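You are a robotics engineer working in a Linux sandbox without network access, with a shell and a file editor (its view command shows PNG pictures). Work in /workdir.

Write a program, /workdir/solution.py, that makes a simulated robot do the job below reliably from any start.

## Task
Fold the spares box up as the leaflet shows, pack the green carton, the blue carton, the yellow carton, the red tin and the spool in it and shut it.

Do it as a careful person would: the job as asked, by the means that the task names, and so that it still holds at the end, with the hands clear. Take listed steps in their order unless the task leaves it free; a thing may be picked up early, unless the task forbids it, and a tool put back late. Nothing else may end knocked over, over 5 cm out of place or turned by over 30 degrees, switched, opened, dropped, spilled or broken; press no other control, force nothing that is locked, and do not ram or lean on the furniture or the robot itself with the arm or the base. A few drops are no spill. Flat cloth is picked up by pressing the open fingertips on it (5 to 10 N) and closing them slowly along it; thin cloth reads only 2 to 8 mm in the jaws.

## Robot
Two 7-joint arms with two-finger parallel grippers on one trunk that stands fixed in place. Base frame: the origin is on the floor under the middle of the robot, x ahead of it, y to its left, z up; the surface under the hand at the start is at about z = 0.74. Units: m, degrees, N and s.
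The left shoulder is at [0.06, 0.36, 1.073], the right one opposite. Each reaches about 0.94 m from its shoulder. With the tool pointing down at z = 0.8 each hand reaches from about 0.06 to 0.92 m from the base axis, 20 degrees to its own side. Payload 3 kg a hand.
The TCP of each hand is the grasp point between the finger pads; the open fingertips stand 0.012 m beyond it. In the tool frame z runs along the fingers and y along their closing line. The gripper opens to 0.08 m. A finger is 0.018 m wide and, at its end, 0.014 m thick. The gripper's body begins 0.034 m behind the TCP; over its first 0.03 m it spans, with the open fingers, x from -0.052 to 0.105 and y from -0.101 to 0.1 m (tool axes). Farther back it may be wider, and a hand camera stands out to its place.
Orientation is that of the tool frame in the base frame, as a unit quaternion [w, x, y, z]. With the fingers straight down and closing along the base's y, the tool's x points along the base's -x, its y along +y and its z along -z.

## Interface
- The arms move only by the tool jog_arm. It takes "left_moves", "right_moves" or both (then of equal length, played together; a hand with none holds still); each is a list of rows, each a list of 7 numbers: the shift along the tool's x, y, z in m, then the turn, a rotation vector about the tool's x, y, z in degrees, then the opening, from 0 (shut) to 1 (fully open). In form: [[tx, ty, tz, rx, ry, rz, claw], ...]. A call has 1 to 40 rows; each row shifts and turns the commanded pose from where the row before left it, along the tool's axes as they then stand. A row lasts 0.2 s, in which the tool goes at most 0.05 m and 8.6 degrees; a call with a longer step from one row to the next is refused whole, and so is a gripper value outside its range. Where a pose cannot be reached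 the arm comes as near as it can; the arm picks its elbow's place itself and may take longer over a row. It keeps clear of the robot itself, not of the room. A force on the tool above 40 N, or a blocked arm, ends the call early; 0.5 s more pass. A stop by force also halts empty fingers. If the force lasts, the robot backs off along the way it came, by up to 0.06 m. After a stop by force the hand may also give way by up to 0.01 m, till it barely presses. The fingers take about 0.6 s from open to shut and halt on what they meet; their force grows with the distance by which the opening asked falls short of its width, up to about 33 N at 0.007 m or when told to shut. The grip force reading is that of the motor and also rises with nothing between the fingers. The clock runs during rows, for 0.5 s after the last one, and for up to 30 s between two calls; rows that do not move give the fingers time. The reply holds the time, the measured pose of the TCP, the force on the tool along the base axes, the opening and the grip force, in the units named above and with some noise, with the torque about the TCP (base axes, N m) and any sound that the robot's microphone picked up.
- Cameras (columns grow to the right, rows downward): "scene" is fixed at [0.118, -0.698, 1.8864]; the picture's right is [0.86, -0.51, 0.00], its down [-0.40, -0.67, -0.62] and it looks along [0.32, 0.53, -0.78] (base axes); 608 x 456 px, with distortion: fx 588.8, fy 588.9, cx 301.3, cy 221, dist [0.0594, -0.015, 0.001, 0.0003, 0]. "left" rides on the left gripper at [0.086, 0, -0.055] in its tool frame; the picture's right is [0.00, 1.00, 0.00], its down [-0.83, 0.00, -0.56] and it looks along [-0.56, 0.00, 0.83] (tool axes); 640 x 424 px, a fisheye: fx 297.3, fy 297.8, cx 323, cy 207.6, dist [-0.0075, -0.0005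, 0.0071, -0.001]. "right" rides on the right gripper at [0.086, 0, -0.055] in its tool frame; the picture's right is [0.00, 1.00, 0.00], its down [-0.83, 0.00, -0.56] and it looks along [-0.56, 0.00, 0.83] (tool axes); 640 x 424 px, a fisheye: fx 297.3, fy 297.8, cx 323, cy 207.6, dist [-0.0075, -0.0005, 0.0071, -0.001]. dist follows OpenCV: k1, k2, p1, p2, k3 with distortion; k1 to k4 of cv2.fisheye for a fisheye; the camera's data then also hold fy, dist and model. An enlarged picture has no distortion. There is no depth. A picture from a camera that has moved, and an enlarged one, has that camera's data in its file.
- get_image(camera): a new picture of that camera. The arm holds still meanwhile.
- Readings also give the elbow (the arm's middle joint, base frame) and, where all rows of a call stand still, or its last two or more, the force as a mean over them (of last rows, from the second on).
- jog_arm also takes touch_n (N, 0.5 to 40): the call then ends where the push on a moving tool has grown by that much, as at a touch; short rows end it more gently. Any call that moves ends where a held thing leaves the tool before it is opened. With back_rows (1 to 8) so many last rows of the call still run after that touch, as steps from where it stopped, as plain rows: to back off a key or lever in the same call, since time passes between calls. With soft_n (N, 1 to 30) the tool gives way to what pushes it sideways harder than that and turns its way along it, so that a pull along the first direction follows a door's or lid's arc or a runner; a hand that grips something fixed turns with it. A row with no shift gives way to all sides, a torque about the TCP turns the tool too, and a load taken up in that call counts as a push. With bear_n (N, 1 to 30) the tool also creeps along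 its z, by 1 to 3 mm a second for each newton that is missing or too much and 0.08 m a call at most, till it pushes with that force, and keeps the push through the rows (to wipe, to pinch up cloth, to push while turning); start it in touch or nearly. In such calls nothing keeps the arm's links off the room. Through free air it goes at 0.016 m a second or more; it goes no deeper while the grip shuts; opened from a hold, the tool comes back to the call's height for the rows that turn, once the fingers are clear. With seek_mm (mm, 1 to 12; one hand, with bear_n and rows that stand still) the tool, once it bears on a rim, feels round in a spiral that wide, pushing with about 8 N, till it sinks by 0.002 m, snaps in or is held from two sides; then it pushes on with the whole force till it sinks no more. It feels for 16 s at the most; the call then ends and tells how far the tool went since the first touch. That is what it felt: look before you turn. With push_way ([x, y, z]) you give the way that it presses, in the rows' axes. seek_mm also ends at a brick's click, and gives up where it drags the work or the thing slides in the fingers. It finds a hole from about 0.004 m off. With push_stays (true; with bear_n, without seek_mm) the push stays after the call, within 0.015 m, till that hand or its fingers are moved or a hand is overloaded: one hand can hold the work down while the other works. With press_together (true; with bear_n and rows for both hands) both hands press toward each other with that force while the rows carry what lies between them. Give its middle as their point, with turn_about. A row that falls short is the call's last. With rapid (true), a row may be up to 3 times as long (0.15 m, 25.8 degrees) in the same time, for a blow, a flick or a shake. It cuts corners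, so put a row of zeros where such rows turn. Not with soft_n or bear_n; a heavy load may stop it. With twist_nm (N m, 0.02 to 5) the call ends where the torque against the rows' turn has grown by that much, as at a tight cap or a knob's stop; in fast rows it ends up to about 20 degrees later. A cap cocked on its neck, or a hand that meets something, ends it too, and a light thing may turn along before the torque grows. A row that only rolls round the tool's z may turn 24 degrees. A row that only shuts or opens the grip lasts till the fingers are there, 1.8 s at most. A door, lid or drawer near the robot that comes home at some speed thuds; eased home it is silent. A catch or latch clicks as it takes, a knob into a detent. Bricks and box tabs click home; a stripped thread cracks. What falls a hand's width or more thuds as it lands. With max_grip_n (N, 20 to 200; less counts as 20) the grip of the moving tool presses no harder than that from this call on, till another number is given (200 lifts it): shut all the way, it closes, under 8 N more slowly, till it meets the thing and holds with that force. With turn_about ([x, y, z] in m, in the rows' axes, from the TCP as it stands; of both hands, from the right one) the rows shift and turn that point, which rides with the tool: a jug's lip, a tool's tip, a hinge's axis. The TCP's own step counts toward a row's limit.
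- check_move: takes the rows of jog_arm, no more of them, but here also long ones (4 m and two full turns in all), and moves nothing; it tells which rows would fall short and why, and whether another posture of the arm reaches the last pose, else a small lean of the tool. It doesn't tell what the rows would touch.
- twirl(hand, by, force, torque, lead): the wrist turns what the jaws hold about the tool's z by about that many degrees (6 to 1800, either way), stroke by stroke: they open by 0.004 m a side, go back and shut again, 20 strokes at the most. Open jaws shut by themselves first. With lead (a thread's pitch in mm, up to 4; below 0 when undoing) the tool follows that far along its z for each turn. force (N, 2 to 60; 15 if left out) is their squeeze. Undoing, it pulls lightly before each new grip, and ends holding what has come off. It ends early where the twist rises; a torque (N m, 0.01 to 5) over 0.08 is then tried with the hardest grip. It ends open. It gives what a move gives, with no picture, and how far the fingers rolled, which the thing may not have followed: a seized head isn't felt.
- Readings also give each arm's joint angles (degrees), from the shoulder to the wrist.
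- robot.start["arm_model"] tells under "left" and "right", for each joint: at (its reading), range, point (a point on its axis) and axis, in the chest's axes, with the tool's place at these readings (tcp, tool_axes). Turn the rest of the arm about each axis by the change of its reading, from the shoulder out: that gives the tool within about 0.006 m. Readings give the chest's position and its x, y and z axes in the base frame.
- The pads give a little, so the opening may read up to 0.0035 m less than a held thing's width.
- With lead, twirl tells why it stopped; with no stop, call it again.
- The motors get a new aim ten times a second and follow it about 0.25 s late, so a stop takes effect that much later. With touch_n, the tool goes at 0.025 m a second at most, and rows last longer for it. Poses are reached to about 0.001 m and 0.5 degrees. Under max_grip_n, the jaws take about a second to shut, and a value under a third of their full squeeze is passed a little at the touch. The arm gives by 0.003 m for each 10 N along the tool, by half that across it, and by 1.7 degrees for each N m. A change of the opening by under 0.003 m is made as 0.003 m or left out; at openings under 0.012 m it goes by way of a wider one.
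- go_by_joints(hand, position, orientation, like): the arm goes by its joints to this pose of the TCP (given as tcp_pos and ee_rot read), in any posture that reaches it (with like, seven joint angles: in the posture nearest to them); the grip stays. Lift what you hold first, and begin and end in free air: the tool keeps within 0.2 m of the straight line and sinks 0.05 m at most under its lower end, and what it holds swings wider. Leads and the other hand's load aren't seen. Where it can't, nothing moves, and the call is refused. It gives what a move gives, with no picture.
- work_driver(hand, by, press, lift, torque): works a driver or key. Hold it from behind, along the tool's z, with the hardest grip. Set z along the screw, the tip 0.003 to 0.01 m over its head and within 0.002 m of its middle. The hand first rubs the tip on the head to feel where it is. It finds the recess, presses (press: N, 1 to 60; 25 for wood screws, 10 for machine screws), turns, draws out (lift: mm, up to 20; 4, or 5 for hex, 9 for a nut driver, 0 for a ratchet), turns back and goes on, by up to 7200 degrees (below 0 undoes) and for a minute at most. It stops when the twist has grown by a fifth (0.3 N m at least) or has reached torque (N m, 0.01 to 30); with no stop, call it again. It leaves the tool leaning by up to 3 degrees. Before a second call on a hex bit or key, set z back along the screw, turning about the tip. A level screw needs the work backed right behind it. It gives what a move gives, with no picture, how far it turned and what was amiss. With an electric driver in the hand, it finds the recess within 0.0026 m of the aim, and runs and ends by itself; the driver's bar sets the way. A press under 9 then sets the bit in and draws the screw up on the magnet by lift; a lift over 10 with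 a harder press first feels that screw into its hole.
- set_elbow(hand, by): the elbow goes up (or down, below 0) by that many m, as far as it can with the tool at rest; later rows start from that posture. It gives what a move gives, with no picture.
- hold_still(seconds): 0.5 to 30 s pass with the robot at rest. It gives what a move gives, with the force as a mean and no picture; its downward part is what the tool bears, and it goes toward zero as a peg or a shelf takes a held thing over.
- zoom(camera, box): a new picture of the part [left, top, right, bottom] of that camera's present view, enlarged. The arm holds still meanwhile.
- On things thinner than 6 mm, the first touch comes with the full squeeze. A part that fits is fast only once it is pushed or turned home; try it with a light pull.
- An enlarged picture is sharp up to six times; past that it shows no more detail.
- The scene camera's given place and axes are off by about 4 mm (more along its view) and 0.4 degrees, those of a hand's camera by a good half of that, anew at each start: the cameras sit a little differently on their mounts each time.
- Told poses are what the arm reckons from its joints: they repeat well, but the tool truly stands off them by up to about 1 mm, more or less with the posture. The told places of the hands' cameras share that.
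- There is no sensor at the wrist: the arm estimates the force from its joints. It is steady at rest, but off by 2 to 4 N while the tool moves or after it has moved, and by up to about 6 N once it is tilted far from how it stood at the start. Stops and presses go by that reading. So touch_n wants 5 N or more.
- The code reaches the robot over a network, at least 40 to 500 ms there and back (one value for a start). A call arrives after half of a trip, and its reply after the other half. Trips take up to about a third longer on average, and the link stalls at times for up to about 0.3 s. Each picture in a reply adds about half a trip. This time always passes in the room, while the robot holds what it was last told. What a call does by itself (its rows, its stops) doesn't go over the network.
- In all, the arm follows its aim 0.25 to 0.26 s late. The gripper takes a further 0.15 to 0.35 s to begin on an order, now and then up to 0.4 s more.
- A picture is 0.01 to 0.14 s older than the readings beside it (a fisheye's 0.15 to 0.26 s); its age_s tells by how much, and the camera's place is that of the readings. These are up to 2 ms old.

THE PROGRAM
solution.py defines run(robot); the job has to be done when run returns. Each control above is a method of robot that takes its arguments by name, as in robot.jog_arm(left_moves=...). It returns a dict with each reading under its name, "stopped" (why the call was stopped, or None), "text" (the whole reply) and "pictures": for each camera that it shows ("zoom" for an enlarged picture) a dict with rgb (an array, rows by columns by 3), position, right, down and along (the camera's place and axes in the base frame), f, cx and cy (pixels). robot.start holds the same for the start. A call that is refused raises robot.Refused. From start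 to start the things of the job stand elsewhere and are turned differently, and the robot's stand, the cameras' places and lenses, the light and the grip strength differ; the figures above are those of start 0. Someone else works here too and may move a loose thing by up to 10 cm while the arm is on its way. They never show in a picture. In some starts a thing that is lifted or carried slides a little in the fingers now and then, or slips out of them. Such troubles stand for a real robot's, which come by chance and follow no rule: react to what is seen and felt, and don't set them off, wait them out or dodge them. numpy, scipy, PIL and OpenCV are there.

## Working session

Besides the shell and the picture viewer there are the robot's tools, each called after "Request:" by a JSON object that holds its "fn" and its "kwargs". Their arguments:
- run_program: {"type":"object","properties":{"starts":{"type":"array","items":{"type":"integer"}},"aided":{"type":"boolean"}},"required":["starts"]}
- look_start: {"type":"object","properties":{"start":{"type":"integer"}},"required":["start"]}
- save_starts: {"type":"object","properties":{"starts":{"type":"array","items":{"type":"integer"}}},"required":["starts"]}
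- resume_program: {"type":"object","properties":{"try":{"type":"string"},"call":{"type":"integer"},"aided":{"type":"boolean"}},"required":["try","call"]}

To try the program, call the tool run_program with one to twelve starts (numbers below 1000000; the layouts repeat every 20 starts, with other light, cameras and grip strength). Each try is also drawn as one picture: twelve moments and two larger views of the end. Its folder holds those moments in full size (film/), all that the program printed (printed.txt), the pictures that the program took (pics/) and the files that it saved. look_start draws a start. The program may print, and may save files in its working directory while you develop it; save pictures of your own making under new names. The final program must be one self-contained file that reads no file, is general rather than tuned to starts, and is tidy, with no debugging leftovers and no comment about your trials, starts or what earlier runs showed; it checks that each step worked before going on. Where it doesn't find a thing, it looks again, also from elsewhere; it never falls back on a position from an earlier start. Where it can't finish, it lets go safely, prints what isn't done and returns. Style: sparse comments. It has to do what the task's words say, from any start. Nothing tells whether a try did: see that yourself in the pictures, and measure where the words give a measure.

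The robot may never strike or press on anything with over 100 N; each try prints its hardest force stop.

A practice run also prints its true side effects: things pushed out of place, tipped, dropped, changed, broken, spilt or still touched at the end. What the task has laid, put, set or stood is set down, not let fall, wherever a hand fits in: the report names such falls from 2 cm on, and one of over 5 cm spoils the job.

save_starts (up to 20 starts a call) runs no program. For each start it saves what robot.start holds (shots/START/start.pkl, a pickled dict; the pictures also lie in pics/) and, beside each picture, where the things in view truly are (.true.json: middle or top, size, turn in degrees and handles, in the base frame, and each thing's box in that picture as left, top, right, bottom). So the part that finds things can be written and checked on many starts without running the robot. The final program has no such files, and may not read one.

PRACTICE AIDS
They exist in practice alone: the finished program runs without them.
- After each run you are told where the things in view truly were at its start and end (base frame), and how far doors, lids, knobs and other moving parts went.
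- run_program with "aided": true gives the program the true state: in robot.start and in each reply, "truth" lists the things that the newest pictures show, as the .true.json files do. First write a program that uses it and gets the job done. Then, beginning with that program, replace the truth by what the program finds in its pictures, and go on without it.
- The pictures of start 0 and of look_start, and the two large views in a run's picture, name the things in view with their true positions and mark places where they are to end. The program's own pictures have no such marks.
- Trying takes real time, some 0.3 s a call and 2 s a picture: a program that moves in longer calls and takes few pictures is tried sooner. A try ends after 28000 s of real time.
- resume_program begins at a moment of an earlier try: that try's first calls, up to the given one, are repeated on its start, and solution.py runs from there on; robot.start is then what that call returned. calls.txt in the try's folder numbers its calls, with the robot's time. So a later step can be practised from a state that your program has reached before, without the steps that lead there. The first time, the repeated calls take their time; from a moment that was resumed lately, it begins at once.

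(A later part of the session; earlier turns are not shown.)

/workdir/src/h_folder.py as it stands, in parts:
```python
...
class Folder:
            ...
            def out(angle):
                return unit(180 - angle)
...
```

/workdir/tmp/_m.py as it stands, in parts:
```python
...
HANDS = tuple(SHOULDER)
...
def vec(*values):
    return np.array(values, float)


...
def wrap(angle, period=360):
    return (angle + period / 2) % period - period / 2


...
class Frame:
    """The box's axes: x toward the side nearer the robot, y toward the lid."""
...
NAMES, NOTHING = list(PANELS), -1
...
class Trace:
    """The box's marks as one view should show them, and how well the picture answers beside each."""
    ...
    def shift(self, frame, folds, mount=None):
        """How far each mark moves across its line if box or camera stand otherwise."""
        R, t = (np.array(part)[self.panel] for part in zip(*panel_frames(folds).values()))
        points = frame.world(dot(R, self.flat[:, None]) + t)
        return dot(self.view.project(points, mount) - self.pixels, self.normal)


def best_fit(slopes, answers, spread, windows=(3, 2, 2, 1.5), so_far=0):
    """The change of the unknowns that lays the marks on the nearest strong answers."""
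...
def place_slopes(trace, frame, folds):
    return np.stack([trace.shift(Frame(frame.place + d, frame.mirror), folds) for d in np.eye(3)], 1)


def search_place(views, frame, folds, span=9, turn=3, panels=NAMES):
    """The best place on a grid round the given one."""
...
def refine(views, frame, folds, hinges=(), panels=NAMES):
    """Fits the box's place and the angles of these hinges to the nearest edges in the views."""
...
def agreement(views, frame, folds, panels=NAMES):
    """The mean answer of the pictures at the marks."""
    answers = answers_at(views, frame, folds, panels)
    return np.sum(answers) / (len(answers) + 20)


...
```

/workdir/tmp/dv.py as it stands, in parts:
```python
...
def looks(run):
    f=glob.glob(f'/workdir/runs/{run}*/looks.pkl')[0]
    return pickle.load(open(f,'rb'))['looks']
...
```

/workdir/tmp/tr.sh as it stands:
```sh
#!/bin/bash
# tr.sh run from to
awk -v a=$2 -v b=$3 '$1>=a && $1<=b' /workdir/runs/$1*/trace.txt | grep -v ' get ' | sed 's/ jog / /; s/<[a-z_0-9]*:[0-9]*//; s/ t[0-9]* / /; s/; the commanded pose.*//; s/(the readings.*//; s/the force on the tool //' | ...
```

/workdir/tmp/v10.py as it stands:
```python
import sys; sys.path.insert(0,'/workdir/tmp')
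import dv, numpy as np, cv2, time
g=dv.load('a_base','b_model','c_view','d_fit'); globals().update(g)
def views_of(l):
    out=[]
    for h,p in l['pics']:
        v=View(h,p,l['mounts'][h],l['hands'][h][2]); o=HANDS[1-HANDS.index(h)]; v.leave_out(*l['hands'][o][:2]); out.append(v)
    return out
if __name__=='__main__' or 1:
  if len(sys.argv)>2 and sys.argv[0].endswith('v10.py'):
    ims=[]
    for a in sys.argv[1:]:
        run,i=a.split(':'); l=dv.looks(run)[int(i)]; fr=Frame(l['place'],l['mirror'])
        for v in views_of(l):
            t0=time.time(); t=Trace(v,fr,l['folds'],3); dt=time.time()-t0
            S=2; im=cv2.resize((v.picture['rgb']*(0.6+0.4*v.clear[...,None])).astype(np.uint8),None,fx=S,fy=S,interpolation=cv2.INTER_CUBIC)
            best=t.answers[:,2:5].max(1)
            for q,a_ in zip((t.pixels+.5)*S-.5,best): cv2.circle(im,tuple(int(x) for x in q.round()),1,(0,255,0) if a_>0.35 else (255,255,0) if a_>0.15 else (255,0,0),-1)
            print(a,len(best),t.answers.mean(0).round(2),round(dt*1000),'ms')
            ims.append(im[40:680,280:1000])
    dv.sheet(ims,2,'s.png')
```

```bash
cd /workdir && cat > tmp/v12.py <<'E'
import sys; sys.path.insert(0,'/workdir/tmp')
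from v10 import *
for run in sys.argv[1:]:
    L=dv.looks(run); out=[]
    for i,l in enumerate(L):
        if l['tag'][0]!='confirm': continue
        place,folds=l['was']; V=views_of(l); fr=Frame(place+(3,-3,1),l['mirror'])
        if l['folds']['lid']>40: folds={**folds,'back':89,'lid':66}
        fr=search_place(V,fr,folds); fr=refine(V,fr,folds)[0]; e=fr.place-l['place']; e[2]=wrap(e[2])
        bad=max(agreement(V,refine(V,search_place(V,Frame(place+d,l['mirror']),folds),folds)[0],folds) for d in ((30,0,0),(0,-40,0),(-20,20,0)))
        out.append(f"{i}: {agreement(V,fr,folds):.2f}/{bad:.2f} {(e[:2]@fr.axes[:2,:2]).round(1)} {e[2]:.1f}")
    print(run,'; '.join(out))
E
python3 tmp/v12.py 063_start45 068 058 053 059_start41 059_start44; python3 tmp/v11.py 053 059_start41 059_start42 059_start43 059_start44 061 | awk '{print}' | cut -c1-110 | awk 'NR%2==1'
```

```text
063_start45 2: 0.47/0.10 [2.7 0.4] -0.3; 5: 0.46/0.08 [-0.6 -0.7] -0.0; 8: 0.42/0.02 [2.  0.5] -0.2; 11: 0.44/0.04 [1.2 0.9] -0.6; 14: 0.52/0.25 [2.1 0.3] -0.4; 17: 0.47/0.18 [ 2.2 -0.6] -0.1; 20: 0.36/0.05 [1.7 0.4] -0.3; 23: 0.29/0.01 [1.8 1.2] -0.4; 29: 0.51/0.16 [1.2 1.7] 0.4; 32: 0.50/0.17 [1.3 1.3] 0.4; 35: 0.50/0.25 [ 1.2 -0.2] -0.4; 38: 0.51/0.25 [ 1.2 -0.3] -0.3
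068 1: 0.50/0.09 [2.7 1.3] 0.1; 4: 0.32/0.12 [0.2 1.3] -0.3; 7: 0.48/0.12 [2.1 1.2] 0.0; 8: 0.23/0.19 [ 2.  -0.9] -0.2
058 1: 0.39/0.12 [-0.3  2.7] 0.2; 2: 0.21/0.20 [-2.  -1.1] -0.5
053 3: 0.44/0.10 [1.2 2.6] -0.3; 5: 0.39/0.10 [0.2 1.7] -0.2; 8: 0.48/0.10 [-1.5  1.3] -0.1; 10: 0.45/0.12 [-1.   1.3] -0.2; 13: 0.35/0.10 [0.2 2. ] -0.3; 16: 0.27/0.05 [-0.4  1.7] -0.4; 19: 0.45/0.20 [0.5 1.5] 0.3; 22: 0.43/0.14 [-0.8  1.6] -0.5; 25: 0.35/0.01 [0.1 0.7] -0.4; 28: 0.20/0.01 [-0.6 -0.2] 0.1; 34: 0.49/0.18 [-1.   1.9] 0.5; 37: 0.48/0.18 [-1.8  1.9] 0.2; 40: 0.45/0.14 [0.6 3.4] -0.3; 43: 0.41/0.13 [0.3 4.1] -0.5; 47: 0.44/0.16 [0.2 2.6] -0.5; 50: 0.30/0.11 [-0.4  6.5] -0.7; 53: 0.39/0.09 [-0.8  2.4] -0.1; 55: 0.16/0.22 [-2.5  7.2] 0.7
059_start41 2: 0.46/0.10 [0.8 0.5] -0.1; 5: 0.49/0.09 [-1.8  0.9] -0.2; 9: 0.41/0.18 [0.9 2. ] -0.2; 12: 0.38/0.14 [0.5 2. ] -0.3; 15: 0.48/0.20 [1.2 0.4] -0.6; 18: 0.45/0.14 [0.3 0.4] -0.4; 21: 0.45/0.14 [-0.   0.3] -0.4; 24: 0.30/0.03 [0.3 0.8] -0.1; 26: 0.42/0.10 [-0.2  0.4] -0.1
059_start44 1: 0.36/0.05 [1.2 0.1] -0.2; 4: 0.48/0.11 [-1.5 -0.2] -0.2; 8: 0.46/0.21 [0.6 0. ] 0.3; 11: 0.43/0.14 [ 0.6 -0.1] -0.7; 14: 0.45/0.22 [ 0.5 -1.1] -0.5; 17: 0.43/0.20 [-0.3 -1. ] 0.2; 20: 0.39/0.04 [ 0.3 -1. ] -0.0; 23: 0.26/0.03 [ 0.1 -1. ] 0.0; 25: 0.34/0.05 [-0.1 -2.6] -0.3
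053 0 -0.07 -0.07 [-15.3 -13.3 -17.4] ns=15/0 0s
053 2 0.36 0.35 [ 0.1 -2.  -0.4] ns=-0/0 0s
053 6 0.38 0.43 [ 1.4 -1.9 -0.2] fs=-0/0 0s
053 9 0.39 0.40 [ 0.9 -1.5 -0.4] fs=69/73 0s
053 12 0.38 0.39 [-0.3 -1.5 -0.2] nfe=-12/-12 0s
053 15 0.38 0.38 [-0.1 -1.4 -0.5] ffe=-7/-7 0s
053 18 0.37 0.38 [-0.5 -1.   0.3] nbe=-12/-11 0s
053 21 0.38 0.38 [ 0.2 -1.3 -0.5] fbe=-8/-7 0s
053 24 0.44 0.37 [ 0.1 -1.2 -0.6] fro=1/-0 1s
053 27 0.42 0.42 [-0.5 -0.8 -0.5] fro=37/36 top=9/11 inn=0/3 1s
053 30 0.39 0.43 [-0.4 -0.6 -0.4] fro=89/90 top=86/77 inn=92/102 1s
053 32 0.42 0.41 [-0.7 -0.9  0.3] top=93/89 inn=86/90 nfe=93/90 fw=1/0 0s
053 35 0.44 0.44 [ 0.1 -1.8 -0.4] fro=92/89 fw=53/62 0s
053 38 0.43 0.47 [-0.1 -2.  -0.4] fro=92/89 fw=82/86 0s
053 41 0.45 0.48 [-0.1 -3.  -0. ] fro=92/89 nw=50/58 fs=86/89 0s
053 44 0.45 0.49 [ 0.5 -2.8 -0. ] fro=92/89 nw=84/87 fs=86/89 fw=83/86 0s
053 46 0.48 0.49 [-0.1 -1.9 -0.6] top=93/89 inn=87/90 fla=-1/0 ffe=93/90 0s
053 49 0.51 0.47 [ 0.3 -2.2 -0.5] top=92/89 bac=0/-0 fla=53/56 nfe=93/90 ffe=93/90 1s
053 52 0.51 0.51 [-0.3 -0.3 -0.3] top=94/89 inn=86/90 bac=34/36 lid=10/7 fla=53/56 nfe=93/90 ffe=93/90 1s
059 0 0.44 0.45 [-0.7 -0.7 -0.3] ns=0/0 0s
059 3 0.37 0.42 [ 0.2 -1.9 -0.4] ns=73/76 0s
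059 6 0.38 0.42 [-0.3 -1.2 -0.4] fs=73/75 0s
059 8 0.46 0.46 [-0.9 -1.3 -0.4] nfe=-20/-18 0s
059 11 0.44 0.45 [-0.8 -0.4 -0.6] ffe=-11/-11 0s
059 14 0.44 0.45 [-1.1 -0.3 -0.5] nbe=-18/-18 0s
059 17 0.43 0.43 [-0.1 -0.4 -0.3] fbe=-12/-11 0s
059 20 0.49 0.41 [-0.4 -0.4 -0.7] fro=1/-0 1s
059 23 0.48 0.49 [-0.7 -0.7 -0.4] fro=35/35 2s
059 27 -0.05 -0.04 [ -6.3 -61.3   9.6] fro=52/50 top=35/56 inn=11/26 ns=68/76 fs=74/89 2s
059 1 0.41 0.40 [ 1.4 -1.  -0.4] ns=1/0 0s
059 4 0.39 0.43 [ 1.5 -0.  -0.1] fs=-0/0 0s
059 7 0.44 0.45 [-0.7  0.2 -0.3] nfe=-19/-17 0s
059 10 0.43 0.44 [-0.4  0.1 -0.5] ffe=-10/-9 0s
059 13 0.43 0.43 [-0.4  0.4 -0.4] nbe=-18/-17 0s
059 16 0.42 0.42 [-0.5  0.4 -0.1] fbe=-10/-9 0s
059 19 0.47 0.41 [-0.5  0.2  0. ] fro=1/0 2s
059 22 0.46 0.44 [-0.5  1.1  0.1] fro=36/35 2s
059 0 0.38 0.36 [ 1.2  1.  -0. ] ns=1/0 nbe=3/0 0s
059 3 0.38 0.41 [ 1.6  0.3 -0. ] ns=69/75 fs=-7/0 0s
059 6 0.48 0.49 [-0.3 -0.   0.4] nfe=-15/-15 0s
059 9 0.43 0.47 [-0.6 -0.7 -0.5] nfe=82/83 0s
059 12 0.40 0.45 [-0.6 -0.9 -0.5] ffe=83/83 0s
059 15 0.42 0.44 [-0.5 -0.3  0.2] nbe=85/85 0s
059 18 0.40 0.43 [-0.6 -0.2  0.2] fbe=83/82 0s
059 21 0.47 0.43 [ 0.  -0.8  0.2] fro=39/35 inn=8/3 1s
059 24 0.10 0.19 [  8.5 -23.4  -0.6] fro=79/50 top=65/42 inn=53/5 ns=75/87 fs=75/87 1s
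061 0 0.42 0.42 [ 1.1 -0.7 -0.4] ns=0/0 nfe=3/0 0s
061 3 0.40 0.43 [ 1.4 -0.9 -0.2] fs=-0/0 0s
061 7 0.39 0.43 [ 0.9 -0.3 -0.5] fs=80/83 0s
061 10 0.43 0.45 [-0.5  0.7 -0.7] nfe=82/84 0s
061 13 0.42 0.44 [-0.4  0.5 -0.6] ffe=82/83 0s
061 16 0.42 0.43 [-0.2  1.  -0.4] nbe=81/83 0s
061 19 0.39 0.41 [-0.   0.1 -0.4] fbe=81/83 0s
061 22 0.45 0.40 [-0.6  0.3 -0.3] fro=2/0 top=1/7 1s
061 25 0.45 0.44 [-0.   0.9 -0.2] fro=34/33 top=12/16 inn=-0/2 1s
```

```bash
cd /workdir && cat > tmp/v13.py <<'E'
import sys; sys.path.insert(0,'/workdir/tmp')
from v10 import *
np.set_printoptions(suppress=True,linewidth=200)
for run in sys.argv[1:]:
    L=[l for l in dv.looks(run) if l['tag'][0]=='look'][1:]; L=[l for l in L if l['folds']['lid']<30][::2]
    mounts={h:L[0]['mounts'][h].copy() for h in HANDS}; print(run,'stored',np.r_[mounts['left'],mounts['right']].round(2))
    VV=[]
    for l in L:
        l['mounts']=mounts; VV.append(views_of(l))
    fits=[refine(V,Frame(l['place'],l['mirror']),l['folds'],[n for n in NAMES[1:] if abs(l['folds'][n])>3]) for V,l in zip(VV,L)]
    def report():
        E=np.array([f[0].place-l['place'] for f,l in zip(fits,L)]); D=np.array([[ (refine([v],*f)[0].place-f[0].place)[:2]@f[0].axes[:2,:2] for v in V] for V,f in zip(VV,fits)])
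        print('  err mean',E.mean(0).round(2),'sd',E.std(0).round(2),'single-view rms',np.sqrt((D**2).mean()).round(2),'agree',np.mean([agreement(V,*f) for V,f in zip(VV,fits)]).round(3))
    report()
    for it in range(4):
        S=[];A=[];n=len(L)
        for k,(V,(fr,f)) in enumerate(zip(VV,fits)):
            for v in V:
                t=Trace(v,fr,f,6); B=np.zeros((len(t.pixels),12+3*n)); B[:,12+3*k:15+3*k]=place_slopes(t,fr,f); o=6*HANDS.index(v.hand)
                B[:,o:o+6]=np.stack([t.shift(fr,f,v.mount+d) for d in np.eye(6)],1); S.append(B); A.append(t.answers)
        ch=best_fit(np.concatenate(S),np.concatenate(A),vec(*([.25]*3+[2.5]*3)*2,*[5,5,2]*n),(2,1.5,1.5),np.r_[mounts['left'],mounts['right'],np.zeros(3*n)])
        mounts['left']+=ch[:6]; mounts['right']+=ch[6:12]
        fits=[refine(V,Frame(fr.place+ch[12+3*k:15+3*k],fr.mirror),f,[n for n in NAMES[1:] if abs(f[n])>3]) for k,(V,(fr,f)) in enumerate(zip(VV,fits))]
    print('  all   ',np.r_[mounts['left'],mounts['right']].round(2)); report()
E
python3 tmp/v13.py 053 063_start45 061 059_start41
```

```text
053 stored [-0.04 -0.07 -0.19  0.49  1.13 -1.15  0.1  -0.11  0.02 -2.77 -1.48 -3.06]
  err mean [-0.04 -1.57 -0.28] sd [0.57 0.63 0.27] single-view rms 0.4 agree 0.426
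  all    [-0.1  -0.08 -0.21 -0.57 -0.68 -0.55  0.19 -0.21  0.04 -1.05 -0.22 -2.2 ]
  err mean [ 0.84 -2.26 -0.24] sd [0.87 0.65 0.26] single-view rms 0.23 agree 0.433
063_start45 stored [ 0.17  0.08 -0.03  0.2  -1.06 -1.71 -0.01 -0.03 -0.1  -0.96 -0.45  1.56]
  err mean [-1.25  0.33 -0.16] sd [0.81 0.23 0.13] single-view rms 0.47 agree 0.474
  all    [ 0.21  0.06  0.12 -0.3   0.09 -1.66  0.19  0.03 -0.06 -0.12 -0.52  1.51]
  err mean [-0.79  1.42 -0.1 ] sd [0.62 0.45 0.13] single-view rms 0.32 agree 0.478
061 stored [ 0.19 -0.13  0.01 -1.97  0.95 -2.22  0.05 -0.04 -0.05 -1.87  3.63 -3.05]
  err mean [ 0.08  0.39 -0.41] sd [0.59 0.63 0.15] single-view rms 0.24 agree 0.442
  all    [ 0.18 -0.15 -0.01 -1.47  1.48 -1.79  0.03 -0.13 -0.1  -1.33  2.77 -3.5 ]
  err mean [ 0.09  1.09 -0.41] sd [0.22 0.88 0.14] single-view rms 0.19 agree 0.444
059_start41 stored [ 0.12 -0.03 -0.18 -0.64 -0.67 -0.05 -0.22 -0.09  0.23 -0.03 -0.01 -1.18]
  err mean [-0.53 -0.84 -0.46] sd [0.39 0.55 0.12] single-view rms 0.36 agree 0.433
  all    [-0.11 -0.06 -0.26 -0.42 -1.68  1.71  0.05 -0.02  0.23 -0.48  0.7  -0.94]
  err mean [-0.83 -0.03 -0.46] sd [0.44 0.68 0.14] single-view rms 0.39 agree 0.447
```

```bash
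cd /workdir && python3 tmp/v10.py 068:8 058:2 && python3 -c "
import cv2; im=cv2.imread('tmp/s.png'); cv2.imwrite('tmp/s.png',cv2.resize(im,None,fx=.75,fy=.75,interpolation=cv2.INTER_AREA))"; tmp/tr.sh 058 425 460 150 | sed 's/ e\[[^]]*\]//g' | grep -E "shut_lid|release"
```

```text
068:8 281 [0.21 0.26 0.24 0.19 0.14 0.14 0.11] 3 ms
058:2 276 [0.22 0.26 0.25 0.22 0.14 0.1  0.05] 3 ms
437 shut_lid:973 r[-0.8,221.6,104.0] F[0,2,2] g80 | box[0,0,0]
438 shut_lid:976 r[-0.4,29.0,106.8] F[1,-1,2] g80 | bac=91 lid=44 fbe=90 box[-1,-0,0]
439 release:166 l[-0.5,-67.8,71.1] F[-2,1,-3] g80 | box[-0,-2,0]
440 shut_lid:978 l[-0.3,-133.9,118.3] F[-1,2,-2] g80 | lid=42 nbe=90 box[-0,-4,0]
441 shut_lid:979 r[-1.1,26.2,78.8] F[0,1,4] g80 | lid=64 box[-0,-4,0]
444 shut_lid:982 l[-1.0,-103.3,80.0] F[-2,1,-1] g80 | box[0,0,0]
445 shut_lid:983 l[0.2,-69.6,59.3] F[-2,-1,-2] g80 | fla=91 box[0,0,0]
446 shut_lid:984 r[-1.6,21.8,67.0] F[2,15,27] g80 | lid=80 fla=108 box[-1,-5,0]
447 shut_lid:985 l[-0.5,-74.4,60.7] F[-1,3,0] g80 | lid=92 fla=88 fw=88 box[-1,-6,0]
448 shut_lid:986 l[-0.4,-180.5,132.2] F[-2,1,0] g80 | box[-1,-6,0]
449 shut_lid:987 r[-1.1,20.0,58.6] F[1,5,16] g80 | box[-1,-6,0]
450 shut_lid:988 r[-0.8,20.1,69.1] F[0,0,-2] g80 | box[-1,-6,0]
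451 shut_lid:989 r[-0.1,19.4,169.2] F[-1,1,-1] g80 | box[-1,-6,0]
```

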